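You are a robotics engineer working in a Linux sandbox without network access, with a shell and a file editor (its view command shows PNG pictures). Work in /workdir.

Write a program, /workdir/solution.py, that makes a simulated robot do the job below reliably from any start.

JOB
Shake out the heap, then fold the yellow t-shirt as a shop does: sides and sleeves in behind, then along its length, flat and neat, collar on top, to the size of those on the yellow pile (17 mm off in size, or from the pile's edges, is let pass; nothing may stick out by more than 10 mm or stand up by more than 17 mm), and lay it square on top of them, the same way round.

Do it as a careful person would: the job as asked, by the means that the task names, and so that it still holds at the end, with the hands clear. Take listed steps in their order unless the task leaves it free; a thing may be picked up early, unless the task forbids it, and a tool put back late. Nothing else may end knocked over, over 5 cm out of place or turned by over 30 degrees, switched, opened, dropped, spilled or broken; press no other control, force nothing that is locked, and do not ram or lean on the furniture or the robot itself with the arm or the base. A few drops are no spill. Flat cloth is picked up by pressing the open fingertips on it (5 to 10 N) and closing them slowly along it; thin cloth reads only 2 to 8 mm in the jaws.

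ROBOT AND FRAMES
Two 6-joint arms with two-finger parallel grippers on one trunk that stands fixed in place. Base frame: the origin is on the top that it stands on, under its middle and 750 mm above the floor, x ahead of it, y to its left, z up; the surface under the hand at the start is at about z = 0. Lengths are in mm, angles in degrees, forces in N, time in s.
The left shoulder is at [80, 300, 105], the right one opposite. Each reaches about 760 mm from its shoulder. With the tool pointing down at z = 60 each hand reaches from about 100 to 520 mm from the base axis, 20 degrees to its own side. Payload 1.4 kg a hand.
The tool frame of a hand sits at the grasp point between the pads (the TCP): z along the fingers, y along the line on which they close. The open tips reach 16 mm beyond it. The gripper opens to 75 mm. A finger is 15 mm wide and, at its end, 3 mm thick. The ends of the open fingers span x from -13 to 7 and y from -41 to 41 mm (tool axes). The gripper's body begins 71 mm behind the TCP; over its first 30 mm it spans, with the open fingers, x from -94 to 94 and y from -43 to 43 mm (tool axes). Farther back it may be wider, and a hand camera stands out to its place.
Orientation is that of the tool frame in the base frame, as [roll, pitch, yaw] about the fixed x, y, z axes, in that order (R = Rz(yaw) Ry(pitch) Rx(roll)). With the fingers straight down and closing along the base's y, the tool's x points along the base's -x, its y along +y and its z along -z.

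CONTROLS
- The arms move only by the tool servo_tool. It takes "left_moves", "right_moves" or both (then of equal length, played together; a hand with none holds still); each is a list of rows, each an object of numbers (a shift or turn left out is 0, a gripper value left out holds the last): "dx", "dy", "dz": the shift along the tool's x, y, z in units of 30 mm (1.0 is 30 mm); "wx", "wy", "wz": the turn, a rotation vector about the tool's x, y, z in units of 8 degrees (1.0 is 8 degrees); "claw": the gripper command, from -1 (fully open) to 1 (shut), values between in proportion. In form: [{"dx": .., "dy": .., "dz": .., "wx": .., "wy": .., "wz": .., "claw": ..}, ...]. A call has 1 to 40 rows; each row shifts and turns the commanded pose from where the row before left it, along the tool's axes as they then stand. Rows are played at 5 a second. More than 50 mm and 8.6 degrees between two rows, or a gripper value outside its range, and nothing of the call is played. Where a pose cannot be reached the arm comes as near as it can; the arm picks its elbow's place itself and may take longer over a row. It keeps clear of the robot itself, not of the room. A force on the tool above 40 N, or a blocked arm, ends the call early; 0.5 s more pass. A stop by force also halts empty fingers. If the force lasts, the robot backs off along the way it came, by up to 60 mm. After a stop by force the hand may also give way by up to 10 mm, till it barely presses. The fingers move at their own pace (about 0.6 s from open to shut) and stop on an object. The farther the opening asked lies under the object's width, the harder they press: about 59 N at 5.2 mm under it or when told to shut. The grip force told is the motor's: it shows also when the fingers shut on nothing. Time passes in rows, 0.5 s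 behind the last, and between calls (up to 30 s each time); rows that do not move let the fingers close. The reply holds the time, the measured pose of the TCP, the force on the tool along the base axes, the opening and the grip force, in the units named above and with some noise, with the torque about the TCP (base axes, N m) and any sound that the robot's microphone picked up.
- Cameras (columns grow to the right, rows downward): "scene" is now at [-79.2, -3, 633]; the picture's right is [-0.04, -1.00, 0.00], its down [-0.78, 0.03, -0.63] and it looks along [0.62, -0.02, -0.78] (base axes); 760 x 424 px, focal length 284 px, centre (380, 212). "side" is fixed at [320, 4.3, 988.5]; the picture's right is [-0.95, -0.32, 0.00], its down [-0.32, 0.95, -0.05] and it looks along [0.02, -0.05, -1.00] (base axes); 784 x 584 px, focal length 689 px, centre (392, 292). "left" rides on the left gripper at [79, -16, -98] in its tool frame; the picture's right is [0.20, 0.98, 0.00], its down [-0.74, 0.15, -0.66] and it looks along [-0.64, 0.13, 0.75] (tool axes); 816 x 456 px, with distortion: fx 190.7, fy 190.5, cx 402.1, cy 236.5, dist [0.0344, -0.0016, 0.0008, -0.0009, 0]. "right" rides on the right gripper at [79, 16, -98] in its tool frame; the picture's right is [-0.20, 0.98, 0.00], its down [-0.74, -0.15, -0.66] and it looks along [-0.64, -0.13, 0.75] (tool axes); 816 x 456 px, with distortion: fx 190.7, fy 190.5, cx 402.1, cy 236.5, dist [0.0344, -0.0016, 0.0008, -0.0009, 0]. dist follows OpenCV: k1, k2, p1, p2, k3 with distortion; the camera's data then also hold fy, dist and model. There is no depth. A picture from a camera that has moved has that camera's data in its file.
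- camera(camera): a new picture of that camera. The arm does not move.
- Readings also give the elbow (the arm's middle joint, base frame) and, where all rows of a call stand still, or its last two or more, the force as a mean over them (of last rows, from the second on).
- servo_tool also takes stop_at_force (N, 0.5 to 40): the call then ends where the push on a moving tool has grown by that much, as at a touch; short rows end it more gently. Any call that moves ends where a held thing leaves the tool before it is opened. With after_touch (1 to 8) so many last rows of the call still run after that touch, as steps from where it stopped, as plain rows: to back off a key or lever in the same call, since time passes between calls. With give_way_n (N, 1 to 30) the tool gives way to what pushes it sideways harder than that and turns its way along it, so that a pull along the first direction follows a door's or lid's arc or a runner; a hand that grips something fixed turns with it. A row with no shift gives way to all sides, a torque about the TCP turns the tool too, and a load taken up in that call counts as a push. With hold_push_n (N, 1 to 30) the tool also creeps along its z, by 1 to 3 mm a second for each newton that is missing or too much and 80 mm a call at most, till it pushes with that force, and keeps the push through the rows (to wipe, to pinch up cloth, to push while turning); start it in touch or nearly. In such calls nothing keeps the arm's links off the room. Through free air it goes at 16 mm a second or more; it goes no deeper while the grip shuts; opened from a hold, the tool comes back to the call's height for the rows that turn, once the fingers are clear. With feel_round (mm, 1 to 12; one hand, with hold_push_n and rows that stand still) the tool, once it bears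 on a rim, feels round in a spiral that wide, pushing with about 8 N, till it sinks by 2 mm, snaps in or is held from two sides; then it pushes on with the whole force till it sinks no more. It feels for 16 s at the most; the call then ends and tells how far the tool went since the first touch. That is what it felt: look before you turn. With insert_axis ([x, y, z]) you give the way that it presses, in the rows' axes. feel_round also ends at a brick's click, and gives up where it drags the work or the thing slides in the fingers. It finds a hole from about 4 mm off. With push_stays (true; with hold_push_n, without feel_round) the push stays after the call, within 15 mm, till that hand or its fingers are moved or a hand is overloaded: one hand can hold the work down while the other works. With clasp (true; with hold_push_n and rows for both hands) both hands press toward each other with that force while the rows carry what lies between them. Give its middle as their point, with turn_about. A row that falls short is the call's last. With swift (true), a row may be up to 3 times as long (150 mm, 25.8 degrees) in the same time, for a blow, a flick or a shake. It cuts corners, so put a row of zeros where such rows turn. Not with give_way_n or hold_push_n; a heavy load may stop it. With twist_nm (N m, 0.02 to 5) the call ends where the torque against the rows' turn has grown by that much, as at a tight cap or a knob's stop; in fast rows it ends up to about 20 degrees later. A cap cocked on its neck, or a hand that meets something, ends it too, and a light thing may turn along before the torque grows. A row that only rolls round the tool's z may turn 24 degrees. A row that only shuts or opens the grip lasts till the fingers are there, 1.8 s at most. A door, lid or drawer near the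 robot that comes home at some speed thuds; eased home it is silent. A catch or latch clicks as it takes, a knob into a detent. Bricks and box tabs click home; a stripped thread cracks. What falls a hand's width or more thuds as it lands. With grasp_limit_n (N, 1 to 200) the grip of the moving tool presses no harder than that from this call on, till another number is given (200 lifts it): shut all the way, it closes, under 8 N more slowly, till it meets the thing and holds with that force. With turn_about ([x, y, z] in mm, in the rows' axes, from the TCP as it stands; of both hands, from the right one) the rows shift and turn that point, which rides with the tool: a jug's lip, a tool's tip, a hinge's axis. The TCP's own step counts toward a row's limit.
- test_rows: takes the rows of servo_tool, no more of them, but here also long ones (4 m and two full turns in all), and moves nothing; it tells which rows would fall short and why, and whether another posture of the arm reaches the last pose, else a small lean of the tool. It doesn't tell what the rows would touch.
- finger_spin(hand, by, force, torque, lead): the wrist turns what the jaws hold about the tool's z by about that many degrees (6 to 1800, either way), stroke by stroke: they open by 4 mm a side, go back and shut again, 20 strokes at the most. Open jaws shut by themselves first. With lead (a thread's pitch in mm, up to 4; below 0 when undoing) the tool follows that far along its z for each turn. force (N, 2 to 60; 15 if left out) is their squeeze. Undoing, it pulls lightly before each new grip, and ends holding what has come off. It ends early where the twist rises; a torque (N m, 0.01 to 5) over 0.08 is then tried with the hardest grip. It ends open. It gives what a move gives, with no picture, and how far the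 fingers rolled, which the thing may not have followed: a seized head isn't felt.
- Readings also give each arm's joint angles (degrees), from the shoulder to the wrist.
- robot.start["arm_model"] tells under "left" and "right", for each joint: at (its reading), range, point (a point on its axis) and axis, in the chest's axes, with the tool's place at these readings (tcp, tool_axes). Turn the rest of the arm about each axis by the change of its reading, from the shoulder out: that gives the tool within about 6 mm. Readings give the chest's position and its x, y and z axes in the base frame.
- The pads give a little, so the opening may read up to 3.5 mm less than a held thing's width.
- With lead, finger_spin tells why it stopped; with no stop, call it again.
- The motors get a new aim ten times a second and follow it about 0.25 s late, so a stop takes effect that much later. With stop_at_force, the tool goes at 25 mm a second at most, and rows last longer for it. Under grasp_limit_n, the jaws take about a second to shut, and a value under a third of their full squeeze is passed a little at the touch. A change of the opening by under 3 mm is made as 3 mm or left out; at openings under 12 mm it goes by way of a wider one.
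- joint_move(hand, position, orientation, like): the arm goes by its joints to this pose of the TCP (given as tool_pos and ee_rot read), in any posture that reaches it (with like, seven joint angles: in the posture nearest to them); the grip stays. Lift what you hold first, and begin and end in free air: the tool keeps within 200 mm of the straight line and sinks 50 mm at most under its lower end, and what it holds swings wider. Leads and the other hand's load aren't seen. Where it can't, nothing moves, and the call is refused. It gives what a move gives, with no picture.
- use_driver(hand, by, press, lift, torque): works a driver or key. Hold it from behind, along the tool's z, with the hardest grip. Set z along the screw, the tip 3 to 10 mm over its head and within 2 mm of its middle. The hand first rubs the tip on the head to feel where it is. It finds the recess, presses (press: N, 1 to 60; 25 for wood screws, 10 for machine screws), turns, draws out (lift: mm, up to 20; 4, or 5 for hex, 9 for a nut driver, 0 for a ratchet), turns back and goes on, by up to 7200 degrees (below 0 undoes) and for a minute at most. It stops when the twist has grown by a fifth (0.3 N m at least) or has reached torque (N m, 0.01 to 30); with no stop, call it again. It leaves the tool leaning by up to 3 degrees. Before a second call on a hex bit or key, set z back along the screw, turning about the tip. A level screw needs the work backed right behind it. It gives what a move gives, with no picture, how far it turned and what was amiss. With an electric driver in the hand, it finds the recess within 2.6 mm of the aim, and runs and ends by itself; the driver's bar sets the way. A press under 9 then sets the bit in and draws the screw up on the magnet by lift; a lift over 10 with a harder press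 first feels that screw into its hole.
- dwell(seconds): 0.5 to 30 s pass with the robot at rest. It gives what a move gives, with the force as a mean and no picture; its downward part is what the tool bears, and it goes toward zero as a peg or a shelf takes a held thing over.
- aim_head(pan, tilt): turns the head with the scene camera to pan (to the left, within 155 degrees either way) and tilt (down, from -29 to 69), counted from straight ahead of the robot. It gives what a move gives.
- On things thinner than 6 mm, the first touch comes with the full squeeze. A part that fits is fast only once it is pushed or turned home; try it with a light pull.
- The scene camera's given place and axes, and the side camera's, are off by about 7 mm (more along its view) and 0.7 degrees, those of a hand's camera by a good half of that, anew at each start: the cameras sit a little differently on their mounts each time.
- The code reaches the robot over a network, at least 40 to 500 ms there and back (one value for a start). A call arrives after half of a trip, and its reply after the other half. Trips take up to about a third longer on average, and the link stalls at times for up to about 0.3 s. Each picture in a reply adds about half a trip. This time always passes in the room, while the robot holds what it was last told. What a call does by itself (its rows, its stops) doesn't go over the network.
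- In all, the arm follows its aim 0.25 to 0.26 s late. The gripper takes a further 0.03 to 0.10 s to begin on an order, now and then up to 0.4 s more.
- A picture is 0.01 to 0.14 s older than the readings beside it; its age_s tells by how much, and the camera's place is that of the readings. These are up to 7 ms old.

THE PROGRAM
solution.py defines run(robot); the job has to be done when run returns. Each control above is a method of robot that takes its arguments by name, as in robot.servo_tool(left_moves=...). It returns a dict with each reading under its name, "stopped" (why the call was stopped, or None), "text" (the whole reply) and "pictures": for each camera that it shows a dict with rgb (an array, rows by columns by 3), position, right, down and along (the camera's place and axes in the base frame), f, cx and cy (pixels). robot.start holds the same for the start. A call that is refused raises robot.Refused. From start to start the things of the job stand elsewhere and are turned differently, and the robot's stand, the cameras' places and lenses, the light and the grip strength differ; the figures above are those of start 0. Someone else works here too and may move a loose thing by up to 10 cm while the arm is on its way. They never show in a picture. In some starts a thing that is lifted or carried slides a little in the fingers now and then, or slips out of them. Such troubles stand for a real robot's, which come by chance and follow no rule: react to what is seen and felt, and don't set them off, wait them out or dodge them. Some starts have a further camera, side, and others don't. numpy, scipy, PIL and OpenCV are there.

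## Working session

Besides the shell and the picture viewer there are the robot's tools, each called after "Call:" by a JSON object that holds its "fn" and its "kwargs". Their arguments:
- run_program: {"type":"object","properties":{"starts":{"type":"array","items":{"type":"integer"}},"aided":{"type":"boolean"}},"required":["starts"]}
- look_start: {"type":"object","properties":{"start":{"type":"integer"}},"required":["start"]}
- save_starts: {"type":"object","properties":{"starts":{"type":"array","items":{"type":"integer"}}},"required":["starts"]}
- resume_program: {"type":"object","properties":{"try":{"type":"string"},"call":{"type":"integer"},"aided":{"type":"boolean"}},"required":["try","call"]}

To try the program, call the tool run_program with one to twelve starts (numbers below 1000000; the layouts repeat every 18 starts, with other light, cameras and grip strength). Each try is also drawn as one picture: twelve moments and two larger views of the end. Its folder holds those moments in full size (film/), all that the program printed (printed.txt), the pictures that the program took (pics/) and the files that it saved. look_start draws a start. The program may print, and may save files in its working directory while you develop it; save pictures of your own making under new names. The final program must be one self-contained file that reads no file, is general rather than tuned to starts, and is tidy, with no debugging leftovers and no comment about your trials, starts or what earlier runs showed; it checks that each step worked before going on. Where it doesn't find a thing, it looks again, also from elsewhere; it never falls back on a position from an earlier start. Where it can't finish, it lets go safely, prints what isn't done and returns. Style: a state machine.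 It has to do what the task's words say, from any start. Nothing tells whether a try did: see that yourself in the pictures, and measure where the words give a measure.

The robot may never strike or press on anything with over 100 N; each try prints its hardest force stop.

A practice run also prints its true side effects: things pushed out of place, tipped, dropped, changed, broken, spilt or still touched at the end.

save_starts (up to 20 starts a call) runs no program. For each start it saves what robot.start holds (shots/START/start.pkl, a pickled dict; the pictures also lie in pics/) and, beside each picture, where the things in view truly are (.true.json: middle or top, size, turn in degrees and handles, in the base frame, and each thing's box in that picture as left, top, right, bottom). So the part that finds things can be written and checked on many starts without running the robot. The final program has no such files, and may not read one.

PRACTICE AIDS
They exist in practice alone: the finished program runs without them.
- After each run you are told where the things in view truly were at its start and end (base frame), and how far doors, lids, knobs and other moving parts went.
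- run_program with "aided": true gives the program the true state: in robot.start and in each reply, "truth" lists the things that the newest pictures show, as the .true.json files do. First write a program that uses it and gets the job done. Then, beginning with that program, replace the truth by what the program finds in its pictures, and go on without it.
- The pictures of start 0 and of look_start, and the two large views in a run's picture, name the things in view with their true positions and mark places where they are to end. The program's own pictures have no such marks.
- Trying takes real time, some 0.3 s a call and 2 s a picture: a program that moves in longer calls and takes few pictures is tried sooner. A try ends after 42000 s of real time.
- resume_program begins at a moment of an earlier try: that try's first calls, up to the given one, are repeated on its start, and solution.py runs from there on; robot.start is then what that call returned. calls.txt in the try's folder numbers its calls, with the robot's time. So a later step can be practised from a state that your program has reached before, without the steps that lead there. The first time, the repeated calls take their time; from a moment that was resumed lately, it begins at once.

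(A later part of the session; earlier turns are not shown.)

```bash
cd /workdir && wc -l src/*.py && sed -n 1,420p src/e_job.py
```

```text
  141 src/a_arm.py
  262 src/b_motion.py
  292 src/c_vision.py
  396 src/d_skills.py
  582 src/e_job.py
 1673 total


# ------------------------------------------------------------------ the job

PARKED, BESIDE = (310.0, -395.0), (398.0, -215.0)
ROUNDED_EDGES = (8.0, 6.0)
FOLD_ALLOWANCE, TAPER, CUFF = 7.5, 0.04, 310.0
# Ways to take a corner of the hem, the best first: how far from the hem, the play of the hand's heading, its swing.
CORNER_STANCES = ((0, 20.0, 5), (0, 30.0, 2), (0, 28.0, -3), (20, 25.0, 0), (25, 30.0, -8), (58, 30.0, -12))
# Ways to take the hem of the strip: the hands' twist toward each other, and their forward swing.
HEM_STANCES = ((108, 6.0), (100, 0.0), (100, -10.0))
SCOOP_PITCH, SCOOP_GAP, SCOOP_START, SCOOP_END = 32.0, 64.0, -14.0, 28.0
MOST_REGRIPS, MOST_NUDGES, MOST_TROUBLES = 18, 4, 40
LAST_START, TIME_LIMIT = 2400.0, 3200.0
STEPS = ("shaking the heap out", "folding the sides in", "folding the shirt along its length",
         "laying it square on the pile")


class Spoilt(Trouble):
    """The shirt does not lie as a state needs it; it has to be shaken out anew."""


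class Job(Skills):
    """The state machine. A state looks, checks what it finds, acts, and returns the next state."""

    def __init__(self, robot):
        super().__init__(robot)
        self.holder, self.holds_end, self.turned, self.regrips = "left", False, False, 0
        self.half_span, self.drape, self.spreads = 0.0, None, 0
        self.bench = self.hem = self.shirt = self.lean = self.chest = None
        self.sides_open = []
        self.bare = self.on_pile = None
        self.steps_done = 0

    def survey(self):
        """Finds the table's edges, and a frame to fold in, turned no more than it takes to have both cuffs on the table."""
        self.edges = table_edges([self.look(pan, 52) for pan in (45, 0, -45)])
        self.arms.walls = [edge for edge in self.edges if abs(wrap(bearing(edge[0]) - 150)) < 90]
        benches = [Frame((390 + abs(turn), -turn), turn).moved(-390, 0) for turn in (0, -5, 5, -10, 10, -15, 15)]
        self.bench = min(benches, key=lambda bench: max(*self.overhang(bench.place([[400, 235], [400, -235]])), 0))
        return self.park_tray

    def park_tray(self):
        """Slides the tray out of the room that the spread shirt needs."""
        found = self.find_pile()[1]
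        self.pile_size = np.array([found.length, found.width]) + ROUNDED_EDGES
        if self.bench.local(self.pile.box(*self.pile_size / 2 + TRAY_MARGIN))[:, 1].max() > -250:
            self.bring_tray(self.bench.moved(*PARKED), 12)
        return self.grab_heap

    # Shaking out

    def find_heap(self):
        for aside in (15, -25, 55):
            try:
                return lying(self.look_at_shirt(54, aside), BASE, (80, 640), (-480, 640), (55.0,), 4.0).core()
            except Trouble:
                continue
        raise Trouble("the heap is not seen")

    def grab(self, hand, place, heights):
        """Shuts a hand on cloth from above, lower each time till it holds some."""
        arms = self.arms
        for z in heights:
            arms.move([Leg({hand: Goal(gap=OPEN_GAP)}), Leg({hand: arms.goal(hand, at(place, z + 70))}),
                       Leg({hand: arms.goal(hand, at(place, z))}, pace=30), Leg({hand: Goal(gap=15.0)}, rows=3),
                       Leg({hand: Goal(gap=0.0)})])
            if arms.opening(hand) > TWO_LAYERS:
                return
        raise Trouble("the fingers got no hold of the shirt")

    def grab_heap(self):
        arms = self.arms
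        arms.move([self.rest(high=True)])
        place = self.find_heap()
        hand = "left" if place[1] > -130 else "right"
        arms.move([Leg({hand: arms.goal(hand, at(place, 230.0))}), Leg({hand: Goal(gap=OPEN_GAP)})])
        place = place + lying(self.picture(hand), Frame(place), (-190, 190), (-190, 190), (55.0,), 4.0).core()
        self.grab(hand, place, (76.0, 40.0, 4.0))
        self.holder, self.holds_end, self.regrips = hand, False, 0
        return self.hang

    def dangling(self, hands, u, v, z):
        """A leg for the holder, at v on its own side, and for the other hand next to it."""
        places = {hand: (v, z) if hand == self.holder else (v - 130, max(z - 80, 50)) for hand in hands}
        return Leg({hand: self.arms.goal(hand, BASE.point(u, SIDE[self.holder] * v, z))
                    for hand, (v, z) in places.items()})

    def take_lowest(self, hands, keep):
        """Trails the lowest tip of the hanging shirt on the table, and has the hand that is not the holder take it."""
        side, taker = SIDE[self.holder], OTHER[self.holder]
        length = np.clip(self.arms.tcp(self.holder)[2] - self.look_at_hanging(hands).extent(1)[0], 200, 525)
        keep = keep and length > (390 if len(hands) == 1 else 225)
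        start, end = np.array([250.0, -80.0 if len(hands) == 1 else -10.0]), np.array([425.0, 210.0])
        inward = self.on_table(end * [1, side], 70) * [1, side] - end
        start, end = start + inward * [0.1, 1.2], end + inward
        legs = [self.dangling(hands, *start + share * (end - start), max(length + z, 60))
                for share, z in ((0.0, 25), (0.62, -65), (1.0, -200))]
        letting_go = [hand for hand in hands if hand == taker or not keep]
        if not keep:
            legs.append(self.dangling(hands, *end - [15, 10], 70))
        if letting_go:
            legs += self.release(letting_go, 45) + [self.rest(letting_go)]
        self.arms.move(legs)
        self.take(lambda scene: self.tip_spot(taker, lying(scene, BASE, (120, 480), (-220, 220)), (-1, -0.7 * side)))
        self.holder, self.holds_end = taker, True
        return self.stretch if keep else self.hang

    def hang(self):
        """Hangs the shirt from one hand and shakes it. What hangs lowest is a corner of the hem or a cuff."""
        hands, other = [self.holder], OTHER[self.holder]
        self.count_regrip()
        self.arms.move([Leg(self.shifted(hands, 60 * UP)),
                        Leg({**self.dangling(hands, 330, 40, 220).goals, **self.rest([other]).goals}),
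                        self.dangling(hands, 330, 20, 550)])
        self.shake(hands)
        return self.take_lowest(hands, self.holds_end)

    def stretch(self):
        """Pulls the shirt taut between the hands and shakes it."""
        lift = Leg({hand: Goal(by=np.array([0, SIDE[hand] * 25 * (self.arms.pos[OTHER[hand]][2] > 40), 70]))
                    for hand in HANDS if self.arms.pos[hand][2] < 40})
        self.arms.move([lift, self.abreast(380, 130, 240), self.abreast(400, 130, 490)])
        self.half_span = self.tauten(255)
        self.shake(HANDS)
        self.drape = self.look_at_hanging(HANDS)
        return self.choose_regrip

    def count_regrip(self):
        self.regrips += 1
        if self.regrips > MOST_REGRIPS:
            raise Spoilt("the shirt does not come open")

    def choose_regrip(self):
        """Where a whole edge hangs below, both hands take its corners; else one hand takes the lowest tip."""
        drape = self.drape
        self.count_regrip()
        self.turned, self.spreads = False, 0
        if drape.depth > 175 + 3.5 * abs(drape.tilt) and 225 < drape.breadth < 335 and drape.overhang < 45:
            return self.lay_lower_edge
        apex = drape.tip((0, -1), 10.0)[0]
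        if drape.depth < 300 and abs(apex) > 40:
            self.holder = "right" if apex > 0 else "left"
        return self.untwist if drape.area < 34000 else self.trade

    def untwist(self):
        """One hand lets go of a shirt that is wound round itself."""
        self.arms.move([Leg({OTHER[self.holder]: Goal(gap=45.0)}, rows=3)])
        return self.hang

    def trade(self):
        """The holder keeps its grip, and the other hand gives up its own for the lowest tip."""
        self.arms.move([self.dangling(HANDS, 350, 65, 520)])
        self.shake(HANDS)
        return self.take_lowest(HANDS, True)

    def lay_lower_edge(self):
        """Levels the lower edge of the hanging shirt and trails it onto the table, so that it points to the robot.

        The rest of the shirt sinks in a loop beyond the hands, which has to stay on the table too."""
        drape, loop = self.drape, np.array([[520.0, 150.0], [520.0, -150.0]])
        half, rise = (self.half_span - 14) * direction(-np.clip(drape.tilt, -30, 30))
        far, aside = sum(self.on_table(end, 25) - end for end in loop) + [430, 0]
        v, depth = aside + np.clip(-drape.middle, -50, 50), min(0.8 * drape.depth + 82, 420)
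        for near in np.arange(max(far - 218, 190), 310, 22):
            way_down = [self.abreast(near + share * (far - near), half, depth + z, v, rise)
                        for share, z in ((0.1, 75), (0.0, 28), (0.46, -18), (1.0, -55), (1.02, -125))]
            if self.arms.plan(way_down[:3])[2] < 0.4:
                break
        log('=   lay from', near, far)
        self.arms.move(way_down[:2] + [Leg({}, rows=3)] + way_down[2:] + [self.abreast(far - 5, min(half, 165), 58, v)]
                       + self.release(HANDS, 40, 80) + [self.rest()])
        self.hem = Frame((far - 130, aside))
        return self.take_hem

    def turn_over(self):
        """Sets the hem down and swings it round, so far that each hand can take the other's corner."""
        def holding(u, v, z, turn):
            frame = Frame((u, v), turn)
            return Leg({hand: Goal(frame.point(0, SIDE[hand] * 138, z), facing(frame, hand, 80 - 25 * SIDE[hand], 0))
                        for hand in HANDS})

        way_down = ((370, 110, 450, -30), (285, 200, 420, -55), (300, 120, 190, -55), (320, 25, 28, -55))
        swing = [Leg({"left": Goal(BASE.point(u, v, 28), facing(BASE, "left", twist, 0))})
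                 for u, v, twist in ((470, -30, 130), (452, -165, 150))]
        self.arms.move([holding(*step) for step in way_down] + self.smooth_off(-75, ["right"])
                       + [self.rest(["right"])])
        self.arms.move(swing + self.smooth_off(-110, ["left"]) + [self.rest()])
        self.hem, self.turned = Frame((330, -110), 66), True
        return self.take_hem

    def hem_corners(self, scene):
        """The spots on the near edge of the cloth, just inside its corners, at which the fingers close across it."""
        shape = lying(scene, self.hem, (-130, 130), (-250, 250))
        left, right = (shape.tip((-1.7, side)) for side in (1, -1))
        turn = bearing(left - right) - 90
        if np.linalg.norm(left - right) < 200 or abs(turn) > 40:
            raise Spoilt("the hem does not lie open")
        frame = self.hem.moved(*(left + right) / 2, turn)
        shape = lying(scene, frame, (-90, 90), (-260, 260))
        wishes = {}
        for hand in HANDS:
            side = SIDE[hand]
            v = shape.edge(1, side, 10, 36)[0]
            u = shape.edge(0, -1, *sorted([v - 30 * side, v - 6 * side]))[0]
            wishes[hand] = (u + 5, v - 13 * side, -90 * side)
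        self.half_span = (wishes["left"][1] - wishes["right"][1]) / 2
        return self.spots(frame, wishes, 34.0)

    def take_hem(self):
        """Shakes the shirt by its near edge, and tells whether that is the hem, with the print toward the robot."""
        self.take(self.hem_corners)
        log('=   hem half', I(self.half_span))
        if not 126 < self.half_span < 151:
            return self.stretch
        half = self.half_span = max(self.half_span + 4, 140)
        self.arms.move([Leg(self.shifted(HANDS, 70 * UP)), self.along_hem(BASE, 380, half - 8, 240, 45),
                        self.along_hem(BASE, 420, half, 490, 82)])
        self.shake(HANDS)
        self.drape = self.look_at_hanging(HANDS)
        depths, print_depth = self.drape.depths(), self.drape.print_depth()
        whole = np.median(depths) > (350 if print_depth is None else 332) and min(depths) > 230
        if not whole or (print_depth is not None and print_depth < 180):
            return self.choose_regrip
        return self.turn_over if print_depth is None and not self.turned else self.spread

    def spread(self):
        """Draws the shirt out over the table's edge, so that it lies face down with its hem toward the robot."""
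        bench, half = self.bench, self.half_span
        dip = [self.along_hem(bench, u, half, z, lean)
               for u, z, lean in ((350, 450, 80), (460, 330, 70), (575, 215, 55), (590, 460, 80))]
        draw = [self.along_hem(bench, 590, half, 440, 78, rows=3), self.along_hem(bench, 244, half, 118, 20, 62),
                self.along_hem(bench, 128, half - 2, 24, 20, 48, pace=30)]
        self.arms.move(dip + draw + self.release(HANDS, 24, 70) + [self.rest()])
        self.hem, self.spreads = bench.moved(122, 0), self.spreads + 1
        return self.check_spread

    def check_spread(self):
        """The shirt has to lie face down, open and square to the robot, with both sleeves out."""
        shirt = Spread(self.look_at_shirt(), self.hem)
        reach = min(SIDE[hand] * shirt.shape.tip((0, SIDE[hand]))[1] for hand in HANDS) - shirt.half
        log('=   spread', I([shirt.length, shirt.half, *[SIDE[hand] * shirt.shape.tip((0, SIDE[hand]))[1] for hand in HANDS], shirt.frame.heading]), I(shirt.frame.origin))
        self.turned = shirt.shape.print_area < 1500
        if self.turned and shirt.half > 142 and reach > 12 and abs(wrap(shirt.frame.heading - self.bench.heading)) < 7:
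            self.shirt, self.sides_open, self.steps_done = shirt.frame, list(HANDS), 1
            return self.fold_side
        if self.spreads > 2:
            raise Spoilt("the shirt does not lie flat")
        return self.take_hem

    # Folding

    def cuff_and_corner(self, scene):
        """The spots on the side that is to be turned in next: at the top of its cuff, and at its corner of the hem.

        The hands lean so that their outer fingers, which get under the edge, are the lower ones."""
        at_cuff, shirt = self.sides_open[0], self.shirt
        at_hem, side = OTHER[at_cuff], SIDE[at_cuff]
        shape = lying(scene, shirt, (-40, 500), (-290, 290))
        border = shape.border(1, side, 220, 420)
        border = border[self.overhang(shirt.place(border)) < -12]
        if not len(border):
            raise Spoilt("the sleeve does not lie on the table")
        top = border[np.argmax(border @ [0.6, side]), 0]
        u, v = border[np.argmin(abs(border[:, 0] - top + 14))]
        log('=   cuff', I([u, v]))

        def option(farther, play, swing):
            near = max(22.0, 150 - shirt.place([0, 150 * side])[0]) + farther
            corner = shape.edge(1, side, near - 12, near + 18)[0]
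            swings = {at_cuff: 2 * direction(shirt.heading - 90 * side),
                      at_hem: -swing * radial(at_hem, shirt.place([near, corner]))}
            return self.spots(shirt, {at_cuff: (u, v - 8 * side, 0.0), at_hem: (near, corner - 6 * side, 0.0)},
                              30.0, play, swings)

        return self.roomiest(option(*stance) for stance in CORNER_STANCES)

    def shoulder_excess(self, side):
        """How far the shoulder of a side that is turned in lies outside the pile's width."""
        view = self.look_at_shirt()
        grid = raster((CUFF - 15, CUFF + 75), (0.0, 170.0), 2.0) * [1, side]
        reach = (side * grid[..., 1] * view.shows(view.cloth, raised(self.shirt.place(grid), 8.0))).max(1)
        log('=   side', side, I(reach[::5]))
        return np.percentile(reach, 80) - self.pile_size[1] / 2 - 3

    def fold_side(self):
        """Turns one side in, by its cuff and its corner of the hem together, and draws its shoulder in."""
        at_cuff, ends = self.sides_open[0], {}
        side = SIDE[at_cuff]
        outward = side * direction(self.shirt.heading + 90)
        for hand, spot in self.take(self.cuff_and_corner).items():
            u, v = self.shirt.local(spot.xy)
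            flap = side * v - (self.pile_size[1] / 2 + FOLD_ALLOWANCE + TAPER * (u - CUFF))
            place = self.shirt.place([u + 2 * TAPER * flap - 4 * (hand != at_cuff), v - 2 * side * flap])
            ends[hand] = at(place + self.offset[hand], 28.0), spot.att + at(18 * outward, 0.0)
        self.arms.move(self.arcs(ends, 0.92))
        self.check_grip(HANDS)
        for _ in range(2):
            excess = self.shoulder_excess(side)
            if excess <= 3:
                break
            self.arms.move([Leg(self.shifted([at_cuff], at(-1.7 * min(excess, 16) * outward, 0.0)), pace=20)])
        self.arms.move(self.smooth_off(bearing(-outward)) + [self.rest()])
        self.sides_open.pop(0)
        return self.fold_side if self.sides_open else self.fold_length

    def inside_edges(self, shape, low, high, inset, most_lean):
        """The places across a shape, so far inside its side edges, for two hands that face each other; sets their lean."""
        across = {hand: side * max(side * shape.edge(1, side, low, high)[0] - inset, 60) for hand, side in SIDE.items()}
        apart = across["left"] - across["right"] + min(self.offset["left"][1] - self.offset["right"][1], 0)
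        self.lean = np.clip(30 + 0.7 * (68 - apart / 2), 26, most_lean)
        return {hand: v + SIDE[hand] * max(55 - apart / 2, 0) for hand, v in across.items()}

    def hem_ends(self, scene):
        """The spots on the hem of the strip, in the middle of the sides that are turned in on it."""
        strip = Spread(scene, self.shirt, 8.0)
        log('=   strip', I([strip.length, strip.half, strip.frame.heading]), I(strip.frame.origin), [I([strip.shape.edge(1, side, u, u + 50)[0] for side in (1, -1)]) for u in (10, 110, 210, 320)])
        width = self.pile_size[1]
        if abs(2 * strip.half + 10 - width) > 25 or strip.shape.width(CUFF, CUFF + 50) > width + 26:
            raise Spoilt("the sides are not folded in as they should be")
        self.shirt, self.chest, self.steps_done = strip.frame, strip.shape.width(245, 295), 2
        heading, places = strip.frame.heading, {}
        for hand, v in self.inside_edges(strip.shape, 14, 50, 20.0, 42.0).items():
            places[hand] = strip.frame.place([strip.shape.edge(0, -1, *sorted([v - 24 * SIDE[hand], v]))[0] + 10, v])

        def option(twist, forward):
            atts = {hand: attitude(heading - twist * side, self.lean + 2) + attitude(0.0, forward, heading)
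                    for hand, side in SIDE.items()}
            return {hand: Spot(places[hand], atts[hand], 38.0, (4.0, 10.0)) for hand in HANDS}

        return self.roomiest(option(*stance) for stance in HEM_STANCES)

    def shoulder_corner(self, hand, frame, guess):
        """Where the shoulder end and the side edge of the strip lie, as a hand that is over them sees it."""
        side = SIDE[hand]
        shape = lying(self.picture(hand), frame, (guess - 130, guess + 100), sorted([10 * side, 160 * side]),
                      (7.0 + self.level[hand],))
        v = shape.edge(1, side, guess - 110, guess - 60)[0]
        return np.array([shape.edge(0, 1, *sorted([v - 45 * side, v - 15 * side]))[0], v])

    def fold_length(self):
        """Lays the hem, with the sides that are turned in on it, on the shoulders, and creases the side edges."""
        spots, arms = self.take(self.hem_ends, FOUR_LAYERS), self.arms
        frames = {hand: Frame(self.shirt.origin + self.offset[hand], self.shirt.heading) for hand in HANDS}
        across = {hand: frames[hand].local(arms.tcp(hand))[1] + 3 * SIDE[hand] for hand in HANDS}
        atts = {hand: facing(self.shirt, hand, 97, 0, self.lean) for hand in HANDS}
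        end, skew, shift, wider = 350.0, 0.0, 0.0, 0.0

        def carried(u, z, atts=atts):
            places = {hand: (u + side * skew, across[hand] + shift + side * wider) for hand, side in SIDE.items()}
            return Leg({hand: Goal(frames[hand].point(*places[hand], z + self.level[hand]), atts[hand])
                        for hand in HANDS}, pace=35)

        legs = [carried(16, 60, {hand: spots[hand].att for hand in HANDS}), carried(28, 140), carried(42, 212),
                carried(130, 208), carried(200, 165), carried(247, 120)]
        for way_on in (((-52, 100), (-24, 72)), ((0, 46),)):
            arms.move(legs)
            self.check_grip(HANDS)
            self.side()
            corners = np.array([self.shoulder_corner(hand, frames[hand], end) for hand in HANDS])
            log('=   corners', I(corners), 'across', I(list(across.values())))
            end, shift = np.clip(corners[:, 0].mean() - 15, 280, 400), np.clip(corners[:, 1].mean(), -22, 22)
            skew = np.clip(0.3 * (corners[0, 0] - corners[1, 0]), -7, 7)
            wider = np.clip((corners[0, 1] - corners[1, 1] - self.chest) / 2 - 2, 0, 6)
            legs = [carried(end + u, z) for u, z in way_on]
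        arms.move(legs + self.smooth_off(self.shirt.heading))
        creases = {hand: frames[hand].place([(end - u, across[hand] + shift + side * (wider + 10 + TAPER * u))
                                             for u in (45, 22, 115, 92)]) for hand, side in SIDE.items()}
        self.pat(creases, dict(arms.att), 6.0)
        self.shirt = self.shirt.moved(end - 80, 0, 180)
        return self.flatten

    def flatten(self):
        """Pats the folded shirt flat, from its middle to its open end."""
        frame = self.shirt = Folded(self.look_at_shirt(), self.shirt, (4.0, 16.0)).frame
        rows = [[frame.place([u, side * v]) for v in (-45, 45)] for u, side in ((35, 1), (-8, -1), (-50, 1), (-90, -1))]
        self.pat_flat(np.concatenate(rows), frame.heading + 200, 9.0)
        return self.check_folded

    def check_folded(self):
        """The folded shirt has to be of the pile's size, with straight sides."""
        folded = Folded(self.look_at_shirt(), self.shirt, (4.0, 16.0))
        misfit = np.array([folded.length, folded.width]) + ROUNDED_EDGES - self.pile_size
        bulge = max(folded.shape.bulge(1, side, -75, 75) for side in (1, -1))
        log('=   bundle', I([folded.length, folded.width, folded.frame.heading]), I(folded.frame.origin), 'misfit', I(misfit), 'bulge', I(bulge))
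        if (abs(misfit) > [28, 22]).any() or bulge > 11:
            raise Spoilt("the folded shirt is not neat or not of the pile's size")
        self.shirt, self.steps_done = folded.frame, 3
        return self.fetch_tray

    # Stacking

    def fetch_tray(self):
        """Slides the tray next to the folded shirt, where both hands reach the pile."""
        self.find_pile()
        edge = self.shirt.box(*self.pile_size / 2)[:, 1].min()
        self.bring_tray(Frame((BESIDE[0], min(BESIDE[1], edge - 12 - TRAY_MARGIN - self.pile_size[1] / 2))), 7)
        return self.sight_pile

    def feel_pile(self, hand, bare):
        """Sets a hand's shut fingertips on the bare pile, where the head sees them; keeps that hand's offset there."""
        arms, side, grid = self.arms, SIDE[hand], raster((-70.0, 105.0), (-82.0, 82.0), 1.0)
        place, points = self.pile.place([10, 52 * side]), raised(self.pile.place(grid), PILE_TOP)
        att = arms.leaned_clear(hand, at(place, PILE_TOP + 50), pitched(self.pile, hand, 30, 4), radial(hand, place))
        spots = {hand: Spot(place, att, 0.0, floor=PILE_TOP, scoop=np.zeros(3))}
        for _ in range(3):
            arms.move([self.over(spots, HOVER + 45, False, free=True)])
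            self.press(spots)
            view, corner = self.picture("scene"), arms.tcp(hand) + arms.frame(hand) @ [6, 0, TIP]
            arms.move([Leg(self.shifted(spots, 70 * UP))])
            finger = pieces(view.sample(view.light, points) < 0.48 * bare.sample(bare.light, points), 60)
            if not finger:
                raise Trouble("the fingertips are not seen on the pile")
            offset = corner[:2] - self.pile.place(Shape(finger[0], grid).tip((-1, -0.4 * side), 2.0))
            log('=   felt', hand, I(offset), I(self.level[hand]))
            hidden = np.linalg.norm(offset) > 38
            before, self.offset[hand] = self.offset[hand], np.zeros(2) if hidden else offset
            if np.linalg.norm(self.offset[hand] - before) < 17:
                break
        arms.move([self.rest(spots)])
```

```bash
cd /workdir && sed -n 420,600p src/e_job.py
```

```text
        arms.move([self.rest(spots)])

    def sight_pile(self):
        """Looks at the bare pile from above, and has each hand learn where it reads the pile's top."""
        scene, on_table = self.find_pile()[0], (self.offset, self.level)
        self.bare = Folded(self.look_from_above(), self.pile, (PILE_TOP - 13,))
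        self.offset, self.level = dict.fromkeys(HANDS, np.zeros(2)), dict.fromkeys(HANDS, 0.0)
        for hand in HANDS[::-1]:
            self.feel_pile(hand, scene)
        self.on_pile, (self.offset, self.level) = (self.offset, self.level), on_table
        return self.stack

    def fold_ends(self, scene):
        """The spots from which one finger scoops the fold up against the other, which comes down behind it."""
        self.shirt = Folded(scene, self.shirt, (4.0, 16.0)).frame
        frame, spots = self.shirt.moved(0, 0, 180), {}
        shape = lying(scene, frame, (-170, 170), (-150, 150), (5.0, 14.0))
        ahead, down = direction(SCOOP_PITCH)
        scoop = at((SCOOP_END - SCOOP_START - ahead * SCOOP_GAP / 2) * direction(frame.heading),
                   -down * (SCOOP_GAP / 2 - 10))
        for hand, v in self.inside_edges(shape, -85, -45, 24.0, 32.0).items():
            nose = shape.edge(0, -1, *sorted([v - 20 * SIDE[hand], v + 5 * SIDE[hand]]))[0]
            place = frame.place([nose + SCOOP_START + ahead * SCOOP_GAP / 2 - down * TIP, v])
            spots[hand] = Spot(place, pitched(frame, hand, self.lean, SCOOP_PITCH), SCOOP_GAP, (5.0, 14.0), 0.0,
                               frame.place([nose + 10, v + 8 * SIDE[hand]]), scoop)
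            log('=   fold end', I([nose, v]))
        return spots

    def stack(self):
        """Lifts the shirt by its fold, and draws it onto the pile from the collar's end, face up."""
        arms, half = self.arms, self.pile_size[0] / 2
        self.take(self.fold_ends, EIGHT_LAYERS)
        shirt = self.shirt.moved(0, 0, 180)
        across = {hand: shirt.local(arms.tcp(hand)[:2] - self.offset[hand])[1] + 3 * SIDE[hand] for hand in HANDS}
        log('=   across', I(list(across.values())))

        def holding(frame, u, z, pitch, pace=35):
            return Leg({hand: Goal(frame.point(u, across[hand], z) + at(self.offset[hand], self.level[hand]),
                                   pitched(frame, hand, self.lean, pitch)) for hand in HANDS}, pace=pace)

        lift = [holding(shirt, *step) for step in ((-80, 55, 30, 25), (-10, 165, 30), (15, 275, 39))]
        self.offset, self.level = self.on_pile
        near = max(-half - 20, 246 - self.pile.place([0, across["right"]])[0] - self.offset["right"][0])
        arms.move(lift + [holding(self.pile, near, 275, 39, 28)])
        self.check_grip(HANDS)
        self.side()
        way_down = ((near + 5, 245, 35, 18), (-half + 30, 220, 32, 25), (-half + 88, 180, 27, 30),
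                    (-half + 148, 122, 16, 30), (half - 44, 82, 12, 15))
        arms.move([holding(self.pile, *step) for step in way_down])
        self.check_grip(HANDS)
        self.side()
        arms.move(self.smooth_off(self.pile.heading, gap=48.0) + [self.rest()])
        return self.flatten_stack

    def flatten_stack(self):
        """Pats the shirt flat on the pile."""
        log('=   top', self.top())
        places = ((85, 0), (85, 55), (85, -55), (35, -45), (35, 45), (-15, 45), (-15, -45), (-65, -50), (-65, 50),
                  (100, 55), (100, 0), (100, -55), (60, -45), (60, 45))
        self.pat_flat(self.pile.place(places), self.pile.heading + 10, PILE_TOP + 11)
        log('=   top', self.top())
        self.arms.move([self.rest(high=True)])
        return self.check_stack

    def check_stack(self):
        """Seen from above, the shirt has to lie face up, with its edges over those of the pile."""
        bare, view = self.bare, self.look_from_above()
        shape = lying(view, bare.frame, (-170, 170), (-150, 150), (PILE_TOP + 12,), 1.5)
        if shape.print_area < 0.6 * bare.shape.print_area:
            raise Spoilt("the shirt does not lie face up")
        half = (np.array([bare.length, bare.width]) + ROUNDED_EDGES) / 2
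        self.proud, self.view = [], view
        for axis, sign, middle, reach in ((1, 1, -60, 38), (1, -1, -60, 38), (1, 1, 65, 42), (1, -1, 65, 42), (0, 1, 0, 75)):
            place = np.full(2, float(middle))
            place[axis] = sign * np.percentile(sign * shape.border(axis, sign, middle - reach, middle + reach)[:, axis], 90)
            self.proud.append((abs(place[axis]) - half[axis], bare.frame.moved(*place, 90 * axis * sign)))
        over = max(amount for amount, _ in self.proud)
        collar = -shape.extent(0)[0] - half[0]
        bulge = max(shape.bulge(1, 1, -75, 75), shape.bulge(1, -1, -75, 75), shape.bulge(0, 1, -60, 60))
        ahead, aside = shape.marks.mean(0) - bare.shape.marks.mean(0)
        log('=   stacked', 'bare', I([bare.length, bare.width]), 'print', I([ahead, aside]), 'over', I([p[0] for p in self.proud]), 'collar', I(collar), 'bulge', I(bulge))
        log('=   truly', self.top())
        if 9 < over < 35 and self.nudges < MOST_NUDGES:
            return self.square_up
        if max(over, collar) > 14 or bulge > 10 or not -33 < ahead < 8 or abs(aside) > 24:
            raise Spoilt("the shirt does not lie square on the pile")
        self.steps_done = 4
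        return self.return_tray

    def square_up(self):
        """Pushes the edge that stands out farthest flush with the pile's."""
        amount, edge = max(self.proud, key=lambda entry: entry[0])
        self.offset["right"], self.level["right"] = np.zeros(2), self.pile_level
        self.nudge(self.view, edge, amount + 3)
        self.nudges += 1
        return self.check_stack

    def return_tray(self):
        """Slides the tray back to where it stood."""
        if self.home is not None:
            top = STACK_TOP if self.steps_done == len(STEPS) else PILE_TOP
            self.find_pile(top)
            self.bring_tray(self.home, 12, top)
            self.home = None
        return None

    # Starting over

    def clear_pile(self):
        """Lifts the shirt away from the tray or off the pile, and lets it down on the table."""
        self.arms.move([self.rest(high=True)])
        try:
            beside = lying(self.look_at_shirt(), self.pile, (-400, 400), (-400, 500), (15.0,), 4.0, 9000)
            place, heights = self.pile.place(beside.core()), (30.0, 6.0)
        except Trouble:
            place, heights = self.pile.origin, (PILE_TOP + 12, PILE_TOP + 2)
        hand = "left" if place[1] > -60 else "right"
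        self.grab(hand, place, heights)
        self.arms.move([Leg({hand: self.arms.goal(hand, at(place, 300))})])
        self.let_go()
        return self.park_tray

    # Running

    def recover(self, state, trouble, failures):
        """The state to go on from after a trouble."""
        print(f"{state.__name__}: {trouble}")
        shaking = state in (self.hang, self.stretch, self.trade, self.lay_lower_edge, self.turn_over, self.take_hem,
                            self.spread)
        holding = self.holding_hands()
        if shaking and state != self.hang and len(holding) == 1 and not isinstance(trouble, Spoilt):
            self.holder = holding[0]
            return self.untwist
        self.let_go()
        if shaking and not isinstance(trouble, Spoilt):
            return self.park_tray
        repeatable = state not in (self.fold_side, self.fold_length, self.stack) and not isinstance(trouble, Spoilt)
        if repeatable and failures % 3:
            return state
        if state in (self.survey, self.return_tray):
            return None
        self.steps_done = 0
        if self.pile is None or self.arms.reading["t"] > LAST_START:
            return self.return_tray
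        on_tray = state in (self.park_tray, self.fetch_tray, self.sight_pile, self.stack, self.flatten_stack,
                            self.check_stack)
        return self.clear_pile if on_tray else self.park_tray

    def run(self):
        state, troubles = self.survey, []
        while state is not None and len(troubles) < MOST_TROUBLES and self.arms.reading["t"] < TIME_LIMIT:
            try:
                state = self.step(state)
            except (Trouble, self.robot.Refused) as trouble:
                troubles.append(state)
                state = self.recover(state, trouble, troubles.count(state))
        if state is not None:
            self.let_go()
        undone = STEPS[self.steps_done:] + ("putting the tray back",) * (self.home is not None)
        print("not done: " + ", ".join(undone) if undone else "done: the shirt lies folded on the pile")

    def step(self, state):
        return state()
```

```bash
cd /workdir && cat src/d_skills.py
```

```text
# ------------------------------------------------------------------ skills

HOVER, RIM_LEAN, ASLANT = 30.0, 16.0, 10.0
# The least openings that fingers read when they are shut on cloth.
ONE_LAYER, TWO_LAYERS, FOUR_LAYERS, EIGHT_LAYERS = 0.1, 1.0, 2.3, 4.4
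CAMERA = np.array([79.0, -16.0, -98.0])


class Spot:
    """A place to pinch, as the head's camera sees it, with the hand's attitude and opening.

    The outline round the focus, which lies between the heights, guides the hand. A hand that scoops does not press:
    it skims the table as it shuts, and moves by so much."""

    def __init__(self, xy, att, gap, heights=(4.0,), floor=2.0, focus=None, scoop=None):
        self.xy, self.att, self.gap, self.heights, self.scoop = xy, att, gap, heights, scoop
        self.focus = xy if focus is None else focus
        x, y, z = tool_frame(att[:2], att[2])[2]
        self.touch = floor + 7 * abs(x) + (gap / 2 + 3) * abs(y) - TIP * z


def facing(frame, hand, twist, forward, inward=0.0):
    """A hand's attitude in a frame: turned toward the other hand, its fingertips swung forward and inward."""
    return np.append(turn2(frame.heading) @ [forward, -SIDE[hand] * inward], frame.heading - SIDE[hand] * twist)


def pitched(frame, hand, inward, pitch):
    """The attitude of a hand that holds an edge which runs across a frame: leaned inward, then pitched about that edge.

    Both hands also lean toward the tray's side, which gives the left one reach and lifts the right one's camera."""
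    att = facing(frame, hand, 90, 0, inward + SIDE[hand] * ASLANT)
    return attitude_of(rotation(-pitch * at(direction(frame.heading + 90), 0.0)) @ tool_frame(att[:2], att[2]))


class Skills:
    """Looking, pinching, shaking, laying down and sliding the tray."""

    def __init__(self, robot):
        self.robot, self.arms = robot, Arms(robot)
        self.head = None
        self.edges = []
        self.pile = self.pile_size = self.home = None
        self.rim_twist = 0.0
        # What a hand's readings have to be more than the true place, sideways and upward.
        self.offset, self.level = {hand: np.zeros(2) for hand in HANDS}, {hand: 0.0 for hand in HANDS}

    # Looking

    def picture(self, camera):
        picture, arms = self.robot.camera(camera=camera)["pictures"][camera], self.arms
        if camera not in HANDS:
            return View(picture)
        return HandView(picture, arms.tcp(camera), arms.frame(camera), arms.opening(camera))

    def look(self, pan, tilt):
        if self.head != (round(pan), tilt):
            self.head = (round(pan), tilt)
            self.arms.reading = self.robot.aim_head(pan=self.head[0], tilt=tilt)
        return self.picture("scene")

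    def look_at_shirt(self, tilt=57, aside=0):
        view = self.look(aside, tilt)
        corners = self.pile.box(*self.pile_size / 2 + 12)
        view.ignore(np.concatenate([raised(corners, 0.0), raised(corners, PILE_TOP)]))
        return view

    def look_at_hanging(self, hands):
        middle = np.mean([self.arms.tcp(hand) for hand in hands], 0)
        return hanging(self.look_at_shirt(45), Frame(middle), (-240.0, 240.0), middle[2])

    def match(self, hand, view, scene, spot):
        """Matches the cloth round a spot in the hand's picture to the head's, and keeps the offset between them."""
        step, reach = 1.5, 24
        wide = raster(*[(-(40 + reach) * step, (40.5 + reach) * step)] * 2, step)
        near, shifts = wide[reach:-reach, reach:-reach], wide[40:-40, 40:-40]
        weight, seen, expected = np.exp(-(near ** 2).sum(-1) / (2 * 33.0 ** 2)), 1.0, 1.0
        for z in spot.heights:
            points = raised(spot.focus + self.offset[hand] + near, z + self.level[hand])
            weight *= view.covers(points)
            seen = np.minimum(seen, view.plainness(points))
            expected = np.minimum(expected, scene.plainness(raised(spot.focus + wide, z)))
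        seen = seen * weight / max(weight.sum(), 1.0)
        score = cv2.matchTemplate(expected.astype(np.float32), seen.astype(np.float32), cv2.TM_CCORR)
        best = np.unravel_index(np.argmax(score - 0.05 * (shifts ** 2).sum(-1) / 20.0 ** 2), score.shape)
        if score[best] < 0.6 or abs(shifts[best]).max() > (reach - 1) * step:
            raise Trouble("the cloth is no longer where it was seen")
        self.offset[hand] = self.offset[hand] - shifts[best]
        return np.linalg.norm(shifts[best])

    def temper_offsets(self):
        """Offsets change from place to place; of those found last, only a moderate part is kept."""
        self.offset = {hand: np.clip(offset, -18, 18) for hand, offset in self.offset.items()}
        self.level = {hand: np.clip(level, -10, 10) for hand, level in self.level.items()}

    def match_all(self, views, scene, spots):
        return max([self.match(hand, views[hand], scene, spot) for hand, spot in spots.items()])

    # Handling cloth

    def rest(self, hands=HANDS, high=False):
        x, z = (270.0, 400.0) if high else (330.0, 230.0)
        return Leg({hand: self.arms.goal(hand, np.array([x, SIDE[hand] * 320, z])) for hand in hands}, free=True)

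    def shifted(self, hands, by, gap=None):
        return {hand: Goal(by=by, gap=gap) for hand in hands}

    def abreast(self, u, half, z, v=0.0, rise=0.0):
        """A leg for both hands to the two sides of a place, the left one raised by as much as the right is lowered."""
        return Leg({hand: self.arms.goal(hand, BASE.point(u, v + side * half, z + side * rise))
                    for hand, side in SIDE.items()})

    def along_hem(self, frame, u, half, z, lean, twist=90.0, **pace):
        """A leg for hands that hold the hem flat between their pads."""
        return Leg({hand: Goal(frame.point(u, side * half, z), facing(frame, hand, twist, lean))
                    for hand, side in SIDE.items()}, **pace)

    def overhang(self, xy):
        """How far places lie beyond the table's edge."""
        return np.max([xy @ normal - offset for normal, offset in self.edges], 0)

    def on_table(self, xy, margin):
        """The nearest place that lies so far inside the table's edges."""
        for normal, offset in self.edges:
            xy = xy - max(xy @ normal - offset + margin, 0) * normal
        return xy

    def above(self, hand, spot, height):
        """The place that a hand reads when its fingertips are so high over a spot."""
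        return at(spot.xy + self.offset[hand], spot.touch + self.level[hand] + height)

    def over(self, spots, height, firm=True, **pace):
        return Leg({hand: Goal(self.above(hand, spot, height), spot.att, spot.gap, firm)
                    for hand, spot in spots.items()}, **pace)

    def press(self, spots):
        """Presses the open fingertips down till they bear, and keeps the level at which they do."""
        arms = self.arms
        give = {hand: np.linalg.norm(spot.xy - shoulder(hand)[:2]) / 22 - 2 if spot.scoop is None else 8.0
                for hand, spot in spots.items()}
        pace = 8 if all(spot.scoop is None for spot in spots.values()) else 4.5
        legs = [self.over(spots, 15.0, pace=2.75 * pace)]
        for _ in range(4):
            down = {hand: Goal(self.above(hand, spot, -give[hand]), firm=True) for hand, spot in spots.items()}
            arms.move(legs + [Leg(down, pace=pace)])
            self.level.update({hand: arms.tcp(hand)[2] - spot.touch for hand, spot in spots.items()})
            if all(arms.tcp(hand)[2] - arms.pos[hand][2] > 2 + 0.4 * give[hand] for hand in spots):
                return give
            legs = []
        raise Trouble("the fingertips do not meet the table")

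    def hover(self, spots):
        """Brings the hands over their spots; returns the pictures of their cameras."""
        self.arms.move([self.over(spots, HOVER + 45, False, free=True), self.over(spots, HOVER)])
        return {hand: self.picture(hand) for hand in spots}

    def pinch(self, spots, scene):
        """Sets the open fingertips on their spots, undoes the slide that the soft arm makes in pressing, and shuts them."""
        arms, views = self.arms, self.hover(spots)
        self.match_all(views, scene, spots)
        give = self.press(spots)
        if self.match_all(views, scene, spots) > 4.6:
            arms.move([Leg({hand: Goal(at(arms.pos[hand], arms.tcp(hand)[2] + 12), firm=True) for hand in spots})])
            give = self.press(spots)
        settle, shut = {}, {}
        for hand, spot in spots.items():
            sink, scoop = (give[hand], np.zeros(3)) if spot.scoop is None else (0.0, spot.scoop)
            settle[hand] = Goal(by=(arms.pos[hand] - arms.tcp(hand)) * [1, 1, -1] - sink * UP, firm=True)
            shut[hand] = Goal(by=scoop, gap=15.0, firm=True)
        arms.move([Leg(settle, pace=8), Leg(shut, pace=5), Leg({hand: Goal(gap=0.0, firm=True) for hand in spots})])

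    def take(self, find_spots, least=TWO_LAYERS):
        """Looks, pinches the spots that find_spots gives for the picture, and tries anew if the fingers hold too little."""
        self.temper_offsets()
        for tries_left in (2, 1, 0):
            scene = self.look_at_shirt()
            spots = find_spots(scene)
            try:
                self.pinch(spots, scene)
                self.check_grip(spots, least if tries_left else ONE_LAYER)
                return spots
            except Trouble as trouble:
                log('=   retry', trouble)
                if not isinstance(trouble, Blocked):
                    self.offset.update({hand: np.zeros(2) for hand in spots})
                self.let_go(spots)
                if not tries_left:
                    raise

    def spots(self, frame, wishes, gap, play=45.0, swings=None):
        """The spots for hands that are to pinch at (u, v, heading) of a frame, their fingertips swung by so much."""
        places = {hand: frame.place(wish[:2]) for hand, wish in wishes.items()}
        swings = swings or dict.fromkeys(wishes, (0.0, 0.0))
        atts = self.arms.stance({hand: (places[hand] + self.offset[hand], frame.heading + wish[2], swings[hand])
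                                 for hand, wish in wishes.items()}, play)
        return {hand: Spot(places[hand], atts[hand], gap) for hand in wishes}

    def roomiest(self, options):
        """Of some sets of spots, the first onto which the arms have a clear way down, or else the least crowded."""
        tried = []
        for spots in options:
            way_down = [self.over(spots, HOVER + 45, False), self.over(spots, HOVER), self.over(spots, -22.0)]
            tried.append((self.arms.plan(way_down)[2], spots))
            if tried[-1][0] < 0.7:
                break
        log('=   crowding', [round(t[0], 1) for t in tried])
        return min(tried, key=lambda option: option[0])[1]

    def tip_spot(self, hand, shape, way):
        """The spot at which the fingers straddle the tip of the cloth that points farthest in a direction."""
        tip = shape.tip(way)
        inward = shape.inward(tip)
        straight = bearing(radial(hand, tip))
        heading = straight + np.clip(wrap(2 * (bearing(inward) - straight)) / 2, -45, 45)
        return self.spots(BASE, {hand: (*(tip + 18 * inward), heading)}, 42.0)

    def arcs(self, ends, bow):
        """The legs that turn pinched edges over, each on a bow from where it lies to its end, a place and attitude."""
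        def on_bow(hand, angle):
            start, (end, att), share = at(self.arms.pos[hand], TIP), ends[hand], (1 - np.cos(angle)) / 2
            height = bow * np.linalg.norm(end[:2] - start[:2]) / 2
            return Goal(start + (end - start) * share + height * np.sin(angle) * UP,
                        self.arms.att[hand] + (att - self.arms.att[hand]) * share)

        return [Leg({hand: on_bow(hand, angle) for hand in ends}, pace=34)
                for angle in np.radians([25, 55, 90, 125, 155, 180])]

    def check_grip(self, hands, least=ONE_LAYER):
        if min(self.arms.opening(hand) for hand in hands) < least:
            raise Trouble("the fingers hold too little")

    def release(self, hands, gap=30.0, rise=65.0, away=(0.0, 0.0)):
        return [Leg({hand: Goal(gap=gap) for hand in hands}), Leg({hand: Goal(by=at(away, rise)) for hand in hands})]

    def smooth_off(self, heading, hands=HANDS, gap=22.0):
        """The legs that let go of an edge which stands in the jaws, and stroke it over in a direction."""
        way = direction(heading)
        return [Leg({hand: Goal(gap=gap / 2 + 2) for hand in hands}),
                Leg(self.shifted(hands, at(0.4 * gap * way, 0.0), gap), rows=2),
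                Leg(self.shifted(hands, at(22 * way, 14.0)), pace=16), Leg(self.shifted(hands, 55 * UP))]

    def pat(self, places, atts, floor):
        """Pats cloth flat with the open fingertips, which feel for the level at the first of each hand's places."""
        first, *others = [{hand: Spot(place, atts[hand], 44.0, floor=floor) for hand, place in zip(places, pair)}
                          for pair in zip(*places.values())]
        self.arms.move([self.over(first, 60.0, False, free=True)])
        self.press(first)
        legs = [self.over(first, 42.0, False)]
        for spots in others:
            legs += [self.over(spots, 42.0, False), self.over(spots, -7.0, False, pace=25), self.over(spots, 42.0, False)]
        self.arms.move(legs + [self.rest(places)])

    def pat_flat(self, places, heading, floor):
        self.temper_offsets()
        self.pat({"right": places}, self.arms.stance({"right": (places.mean(0), heading, (0.0, 0.0))}, 20.0), floor)

    def nudge(self, view, edge, by):
        """Pushes the shirt on the pile inward with the flanks of the open fingers, at a frame that points out of its edge."""
        place, out = edge.place([30, 0]), at(direction(edge.heading), 0.0)
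        att = self.arms.leaned_clear("right", at(place, PILE_TOP + 50), attitude(edge.heading), radial("right", place))
        spots = {"right": Spot(place, att, 44.0, (PILE_TOP + 10,), PILE_TOP - 3, edge.origin)}
        self.match_all(self.hover(spots), view, spots)
        self.arms.move([self.over(spots, 0.0, pace=15), Leg(self.shifted(spots, -(23 + by) * out), pace=6), Leg({}, rows=2)])
        self.side()
        log('=   pushed', self.top(), self.picture("right") and '')
        self.arms.move([Leg(self.shifted(spots, 18 * out), pace=15), Leg(self.shifted(spots, 75 * UP))])

    def shake(self, hands, stroke=100.0, times=2):
        arms = self.arms
        arms.play({hand: [(arms.pos[hand] - drop * UP, arms.att[hand], 0.0) for drop in (stroke, 0.0) * times]
                   for hand in hands}, swift=True)
        self.check_grip(hands)

    def tauten(self, limit, step=20.0):
        """Parts the hands till the cloth between them pulls; returns half of its span."""
        def half(place):
            return (place("left")[1] - place("right")[1]) / 2

        def part(by):
            self.arms.move([Leg({hand: Goal(by=(0.0, side * by, 0.0)) for hand, side in SIDE.items()})])

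        while half(self.arms.pos.get) - half(self.arms.tcp) < 7 and half(self.arms.pos.get) < limit:
            part(step)
        strain = half(self.arms.pos.get) - half(self.arms.tcp)
        if strain > 13:
            part(7 - strain)
        self.check_grip(HANDS)
        return half(self.arms.tcp)

    def holding_hands(self):
        arms = self.arms
        return [hand for hand in HANDS if arms.gap[hand] == 0 and arms.opening(hand) > ONE_LAYER and arms.squeeze(hand) > 1]

    def let_go(self, hands=HANDS):
        """Lowers what is held to the free part of the table, opens the hands and withdraws them."""
        arms = self.arms
        aloft = [hand for hand in self.holding_hands() if hand in hands and arms.pos[hand][2] > 110]
        idle = [hand for hand in hands if hand not in aloft]

        def carried(z):
            shift = self.on_table(np.array([340.0, 70.0]), 150) - np.mean([arms.pos[hand][:2] for hand in aloft], 0)
            return [Leg({hand: arms.goal(hand, at(arms.pos[hand][:2] + shift, z)) for hand in aloft})]

        steps = [lambda: self.release(idle), lambda: [self.rest(idle)]] * bool(idle)
        steps += [lambda: carried(420), lambda: carried(140), lambda: self.release(aloft, 45)[:1],
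                  lambda: [self.rest(aloft)]] * bool(aloft)
        for legs in steps:
            for _ in range(2):
                try:
                    arms.move(legs(), grasp_limit_n=200)
                    break
                except (Trouble, self.robot.Refused):
                    continue
        for hand in hands:
            if arms.gap[hand] > 0 and arms.pos[hand][2] > 200:
                with contextlib.suppress(self.robot.Refused):
                    arms.realign(hand)

    # The tray

    def find_pile(self, top=PILE_TOP):
        """Finds the pile: where it was last, or else anywhere on the table."""
        self.arms.move([self.rest(high=True)])
        pans = [] if self.pile is None else [bearing(self.pile.origin + [80, 0])]
        for pan in pans + [-35, 0, 35, -70, 70]:
            view = self.look(pan, 54)
            guess = pile_guess(view, top)
            if guess is not None and view.covers(raised(guess.box(150, 125), RIM_TOP)).all():
                found = Folded(view, guess, (top - 6, RIM_TOP))
                self.pile = found.frame
                return view, found
        raise Trouble("the yellow pile is not seen")

    def look_from_above(self):
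        """A picture of the pile, for which the right hand holds its camera straight over it."""
        att = facing(self.pile, "right", -90, 30, 13)
        place = at(self.pile.origin, 390) - tool_frame(att[:2], att[2]) @ (CAMERA * [1, -1, 1])
        self.arms.move([Leg({"right": Goal(place, att, 20.0)}), Leg({}, rows=2)])
        return self.picture("right")

    def rim_goal(self, pile, z, out=0.0, gap=None):
        place = pile.point(0, -self.pile_size[1] / 2 - TRAY_MARGIN - out, z)
        att = self.arms.leaned_clear("right", at(place, max(z, 70)),
                                     facing(pile, "right", self.rim_twist, 0, RIM_LEAN), direction(pile.heading))
        return {"right": Goal(place, att, gap, z < 70)}

    def sight_rim(self):
        """Brings the right hand over the middle of the tray's right rim; returns the pile's frame as that hand reads it."""
        pile, grid = self.pile, raster((-90.0, 0.0), (-60.0, 80.0), 1.0)
        legs = [Leg(self.rim_goal(pile, 150, 10, 22.0))]
        for _ in range(3):
            self.arms.move(legs + [Leg(self.rim_goal(pile, 70, 6))])
            view, rim = self.picture("right"), pile.moved(0, -self.pile_size[1] / 2 - TRAY_MARGIN)
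            tray = pieces(view.shows(view.dark, raised(rim.place(grid), RIM_TOP)), 300)
            across = np.percentile(Shape(tray[0], grid).border(1, -1, -90, 0)[:, 1], 70) if tray else -np.inf
            if across < -55:
                break
            pile, legs = pile.moved(0, across + 2), []
            if abs(across) < 22:
                return pile
        raise Trouble("the tray's rim is not where it was seen")

    def slide_tray(self, target):
        """Takes the tray by the middle of its right rim and slides it till the pile is at the target."""
        arms, pile = self.arms, self.sight_rim()
        target = Frame(target.origin + pile.origin - self.pile.origin, target.heading)
        for _ in range(4):
            arms.move([Leg(self.rim_goal(pile, 60, 6)), Leg(self.rim_goal(pile, 25, 6), pace=9)])
            if arms.tcp("right")[2] < 32:
                break
            inward = -8 if arms.tcp("right")[2] > 38 else 6
            pile, target = pile.moved(0, inward), target.moved(0, inward)
            arms.move([Leg(self.shifted(["right"], 45 * UP))])
        else:
            raise Trouble("the fingers do not get down round the tray's rim")
        arms.move([Leg(self.rim_goal(pile, 25, 0, 0.0), rows=2)], grasp_limit_n=25)
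        self.check_grip(["right"])
        self.home = self.home or self.pile
        arms.move([Leg(self.rim_goal(target, 26), pace=18)])
        lag = (arms.pos["right"] - arms.tcp("right"))[:2]
        arms.move([Leg(self.rim_goal(Frame(target.origin + lag, target.heading), 26), pace=12)])
        arms.move([Leg(self.rim_goal(target, 26, 2, 16.0)), Leg(self.rim_goal(target, 60, 10), pace=20),
                   Leg(self.rim_goal(target, 150, 20))], grasp_limit_n=200)
        self.pile = Frame(target.origin - pile.origin + self.pile.origin, target.heading)

    def bring_tray(self, target, turn, top=PILE_TOP):
        """Slides the tray till the pile is seen near the target, and learns by how much the hand turns it too far."""
        for leeway in (1.0, 1.2, 1.5, 1.5):
            if self.pile.near(target, 20 * leeway, turn * leeway):
                return
            self.slide_tray(target)
            self.find_pile(top)
            log('=   tray', I(self.pile.origin - target.origin), I(wrap(self.pile.heading - target.heading)), 'twist', I(self.rim_twist))
            self.rim_twist = np.clip(self.rim_twist - 0.8 * wrap(self.pile.heading - target.heading), -10, 10)
        raise Trouble("the tray does not get to its place")
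```

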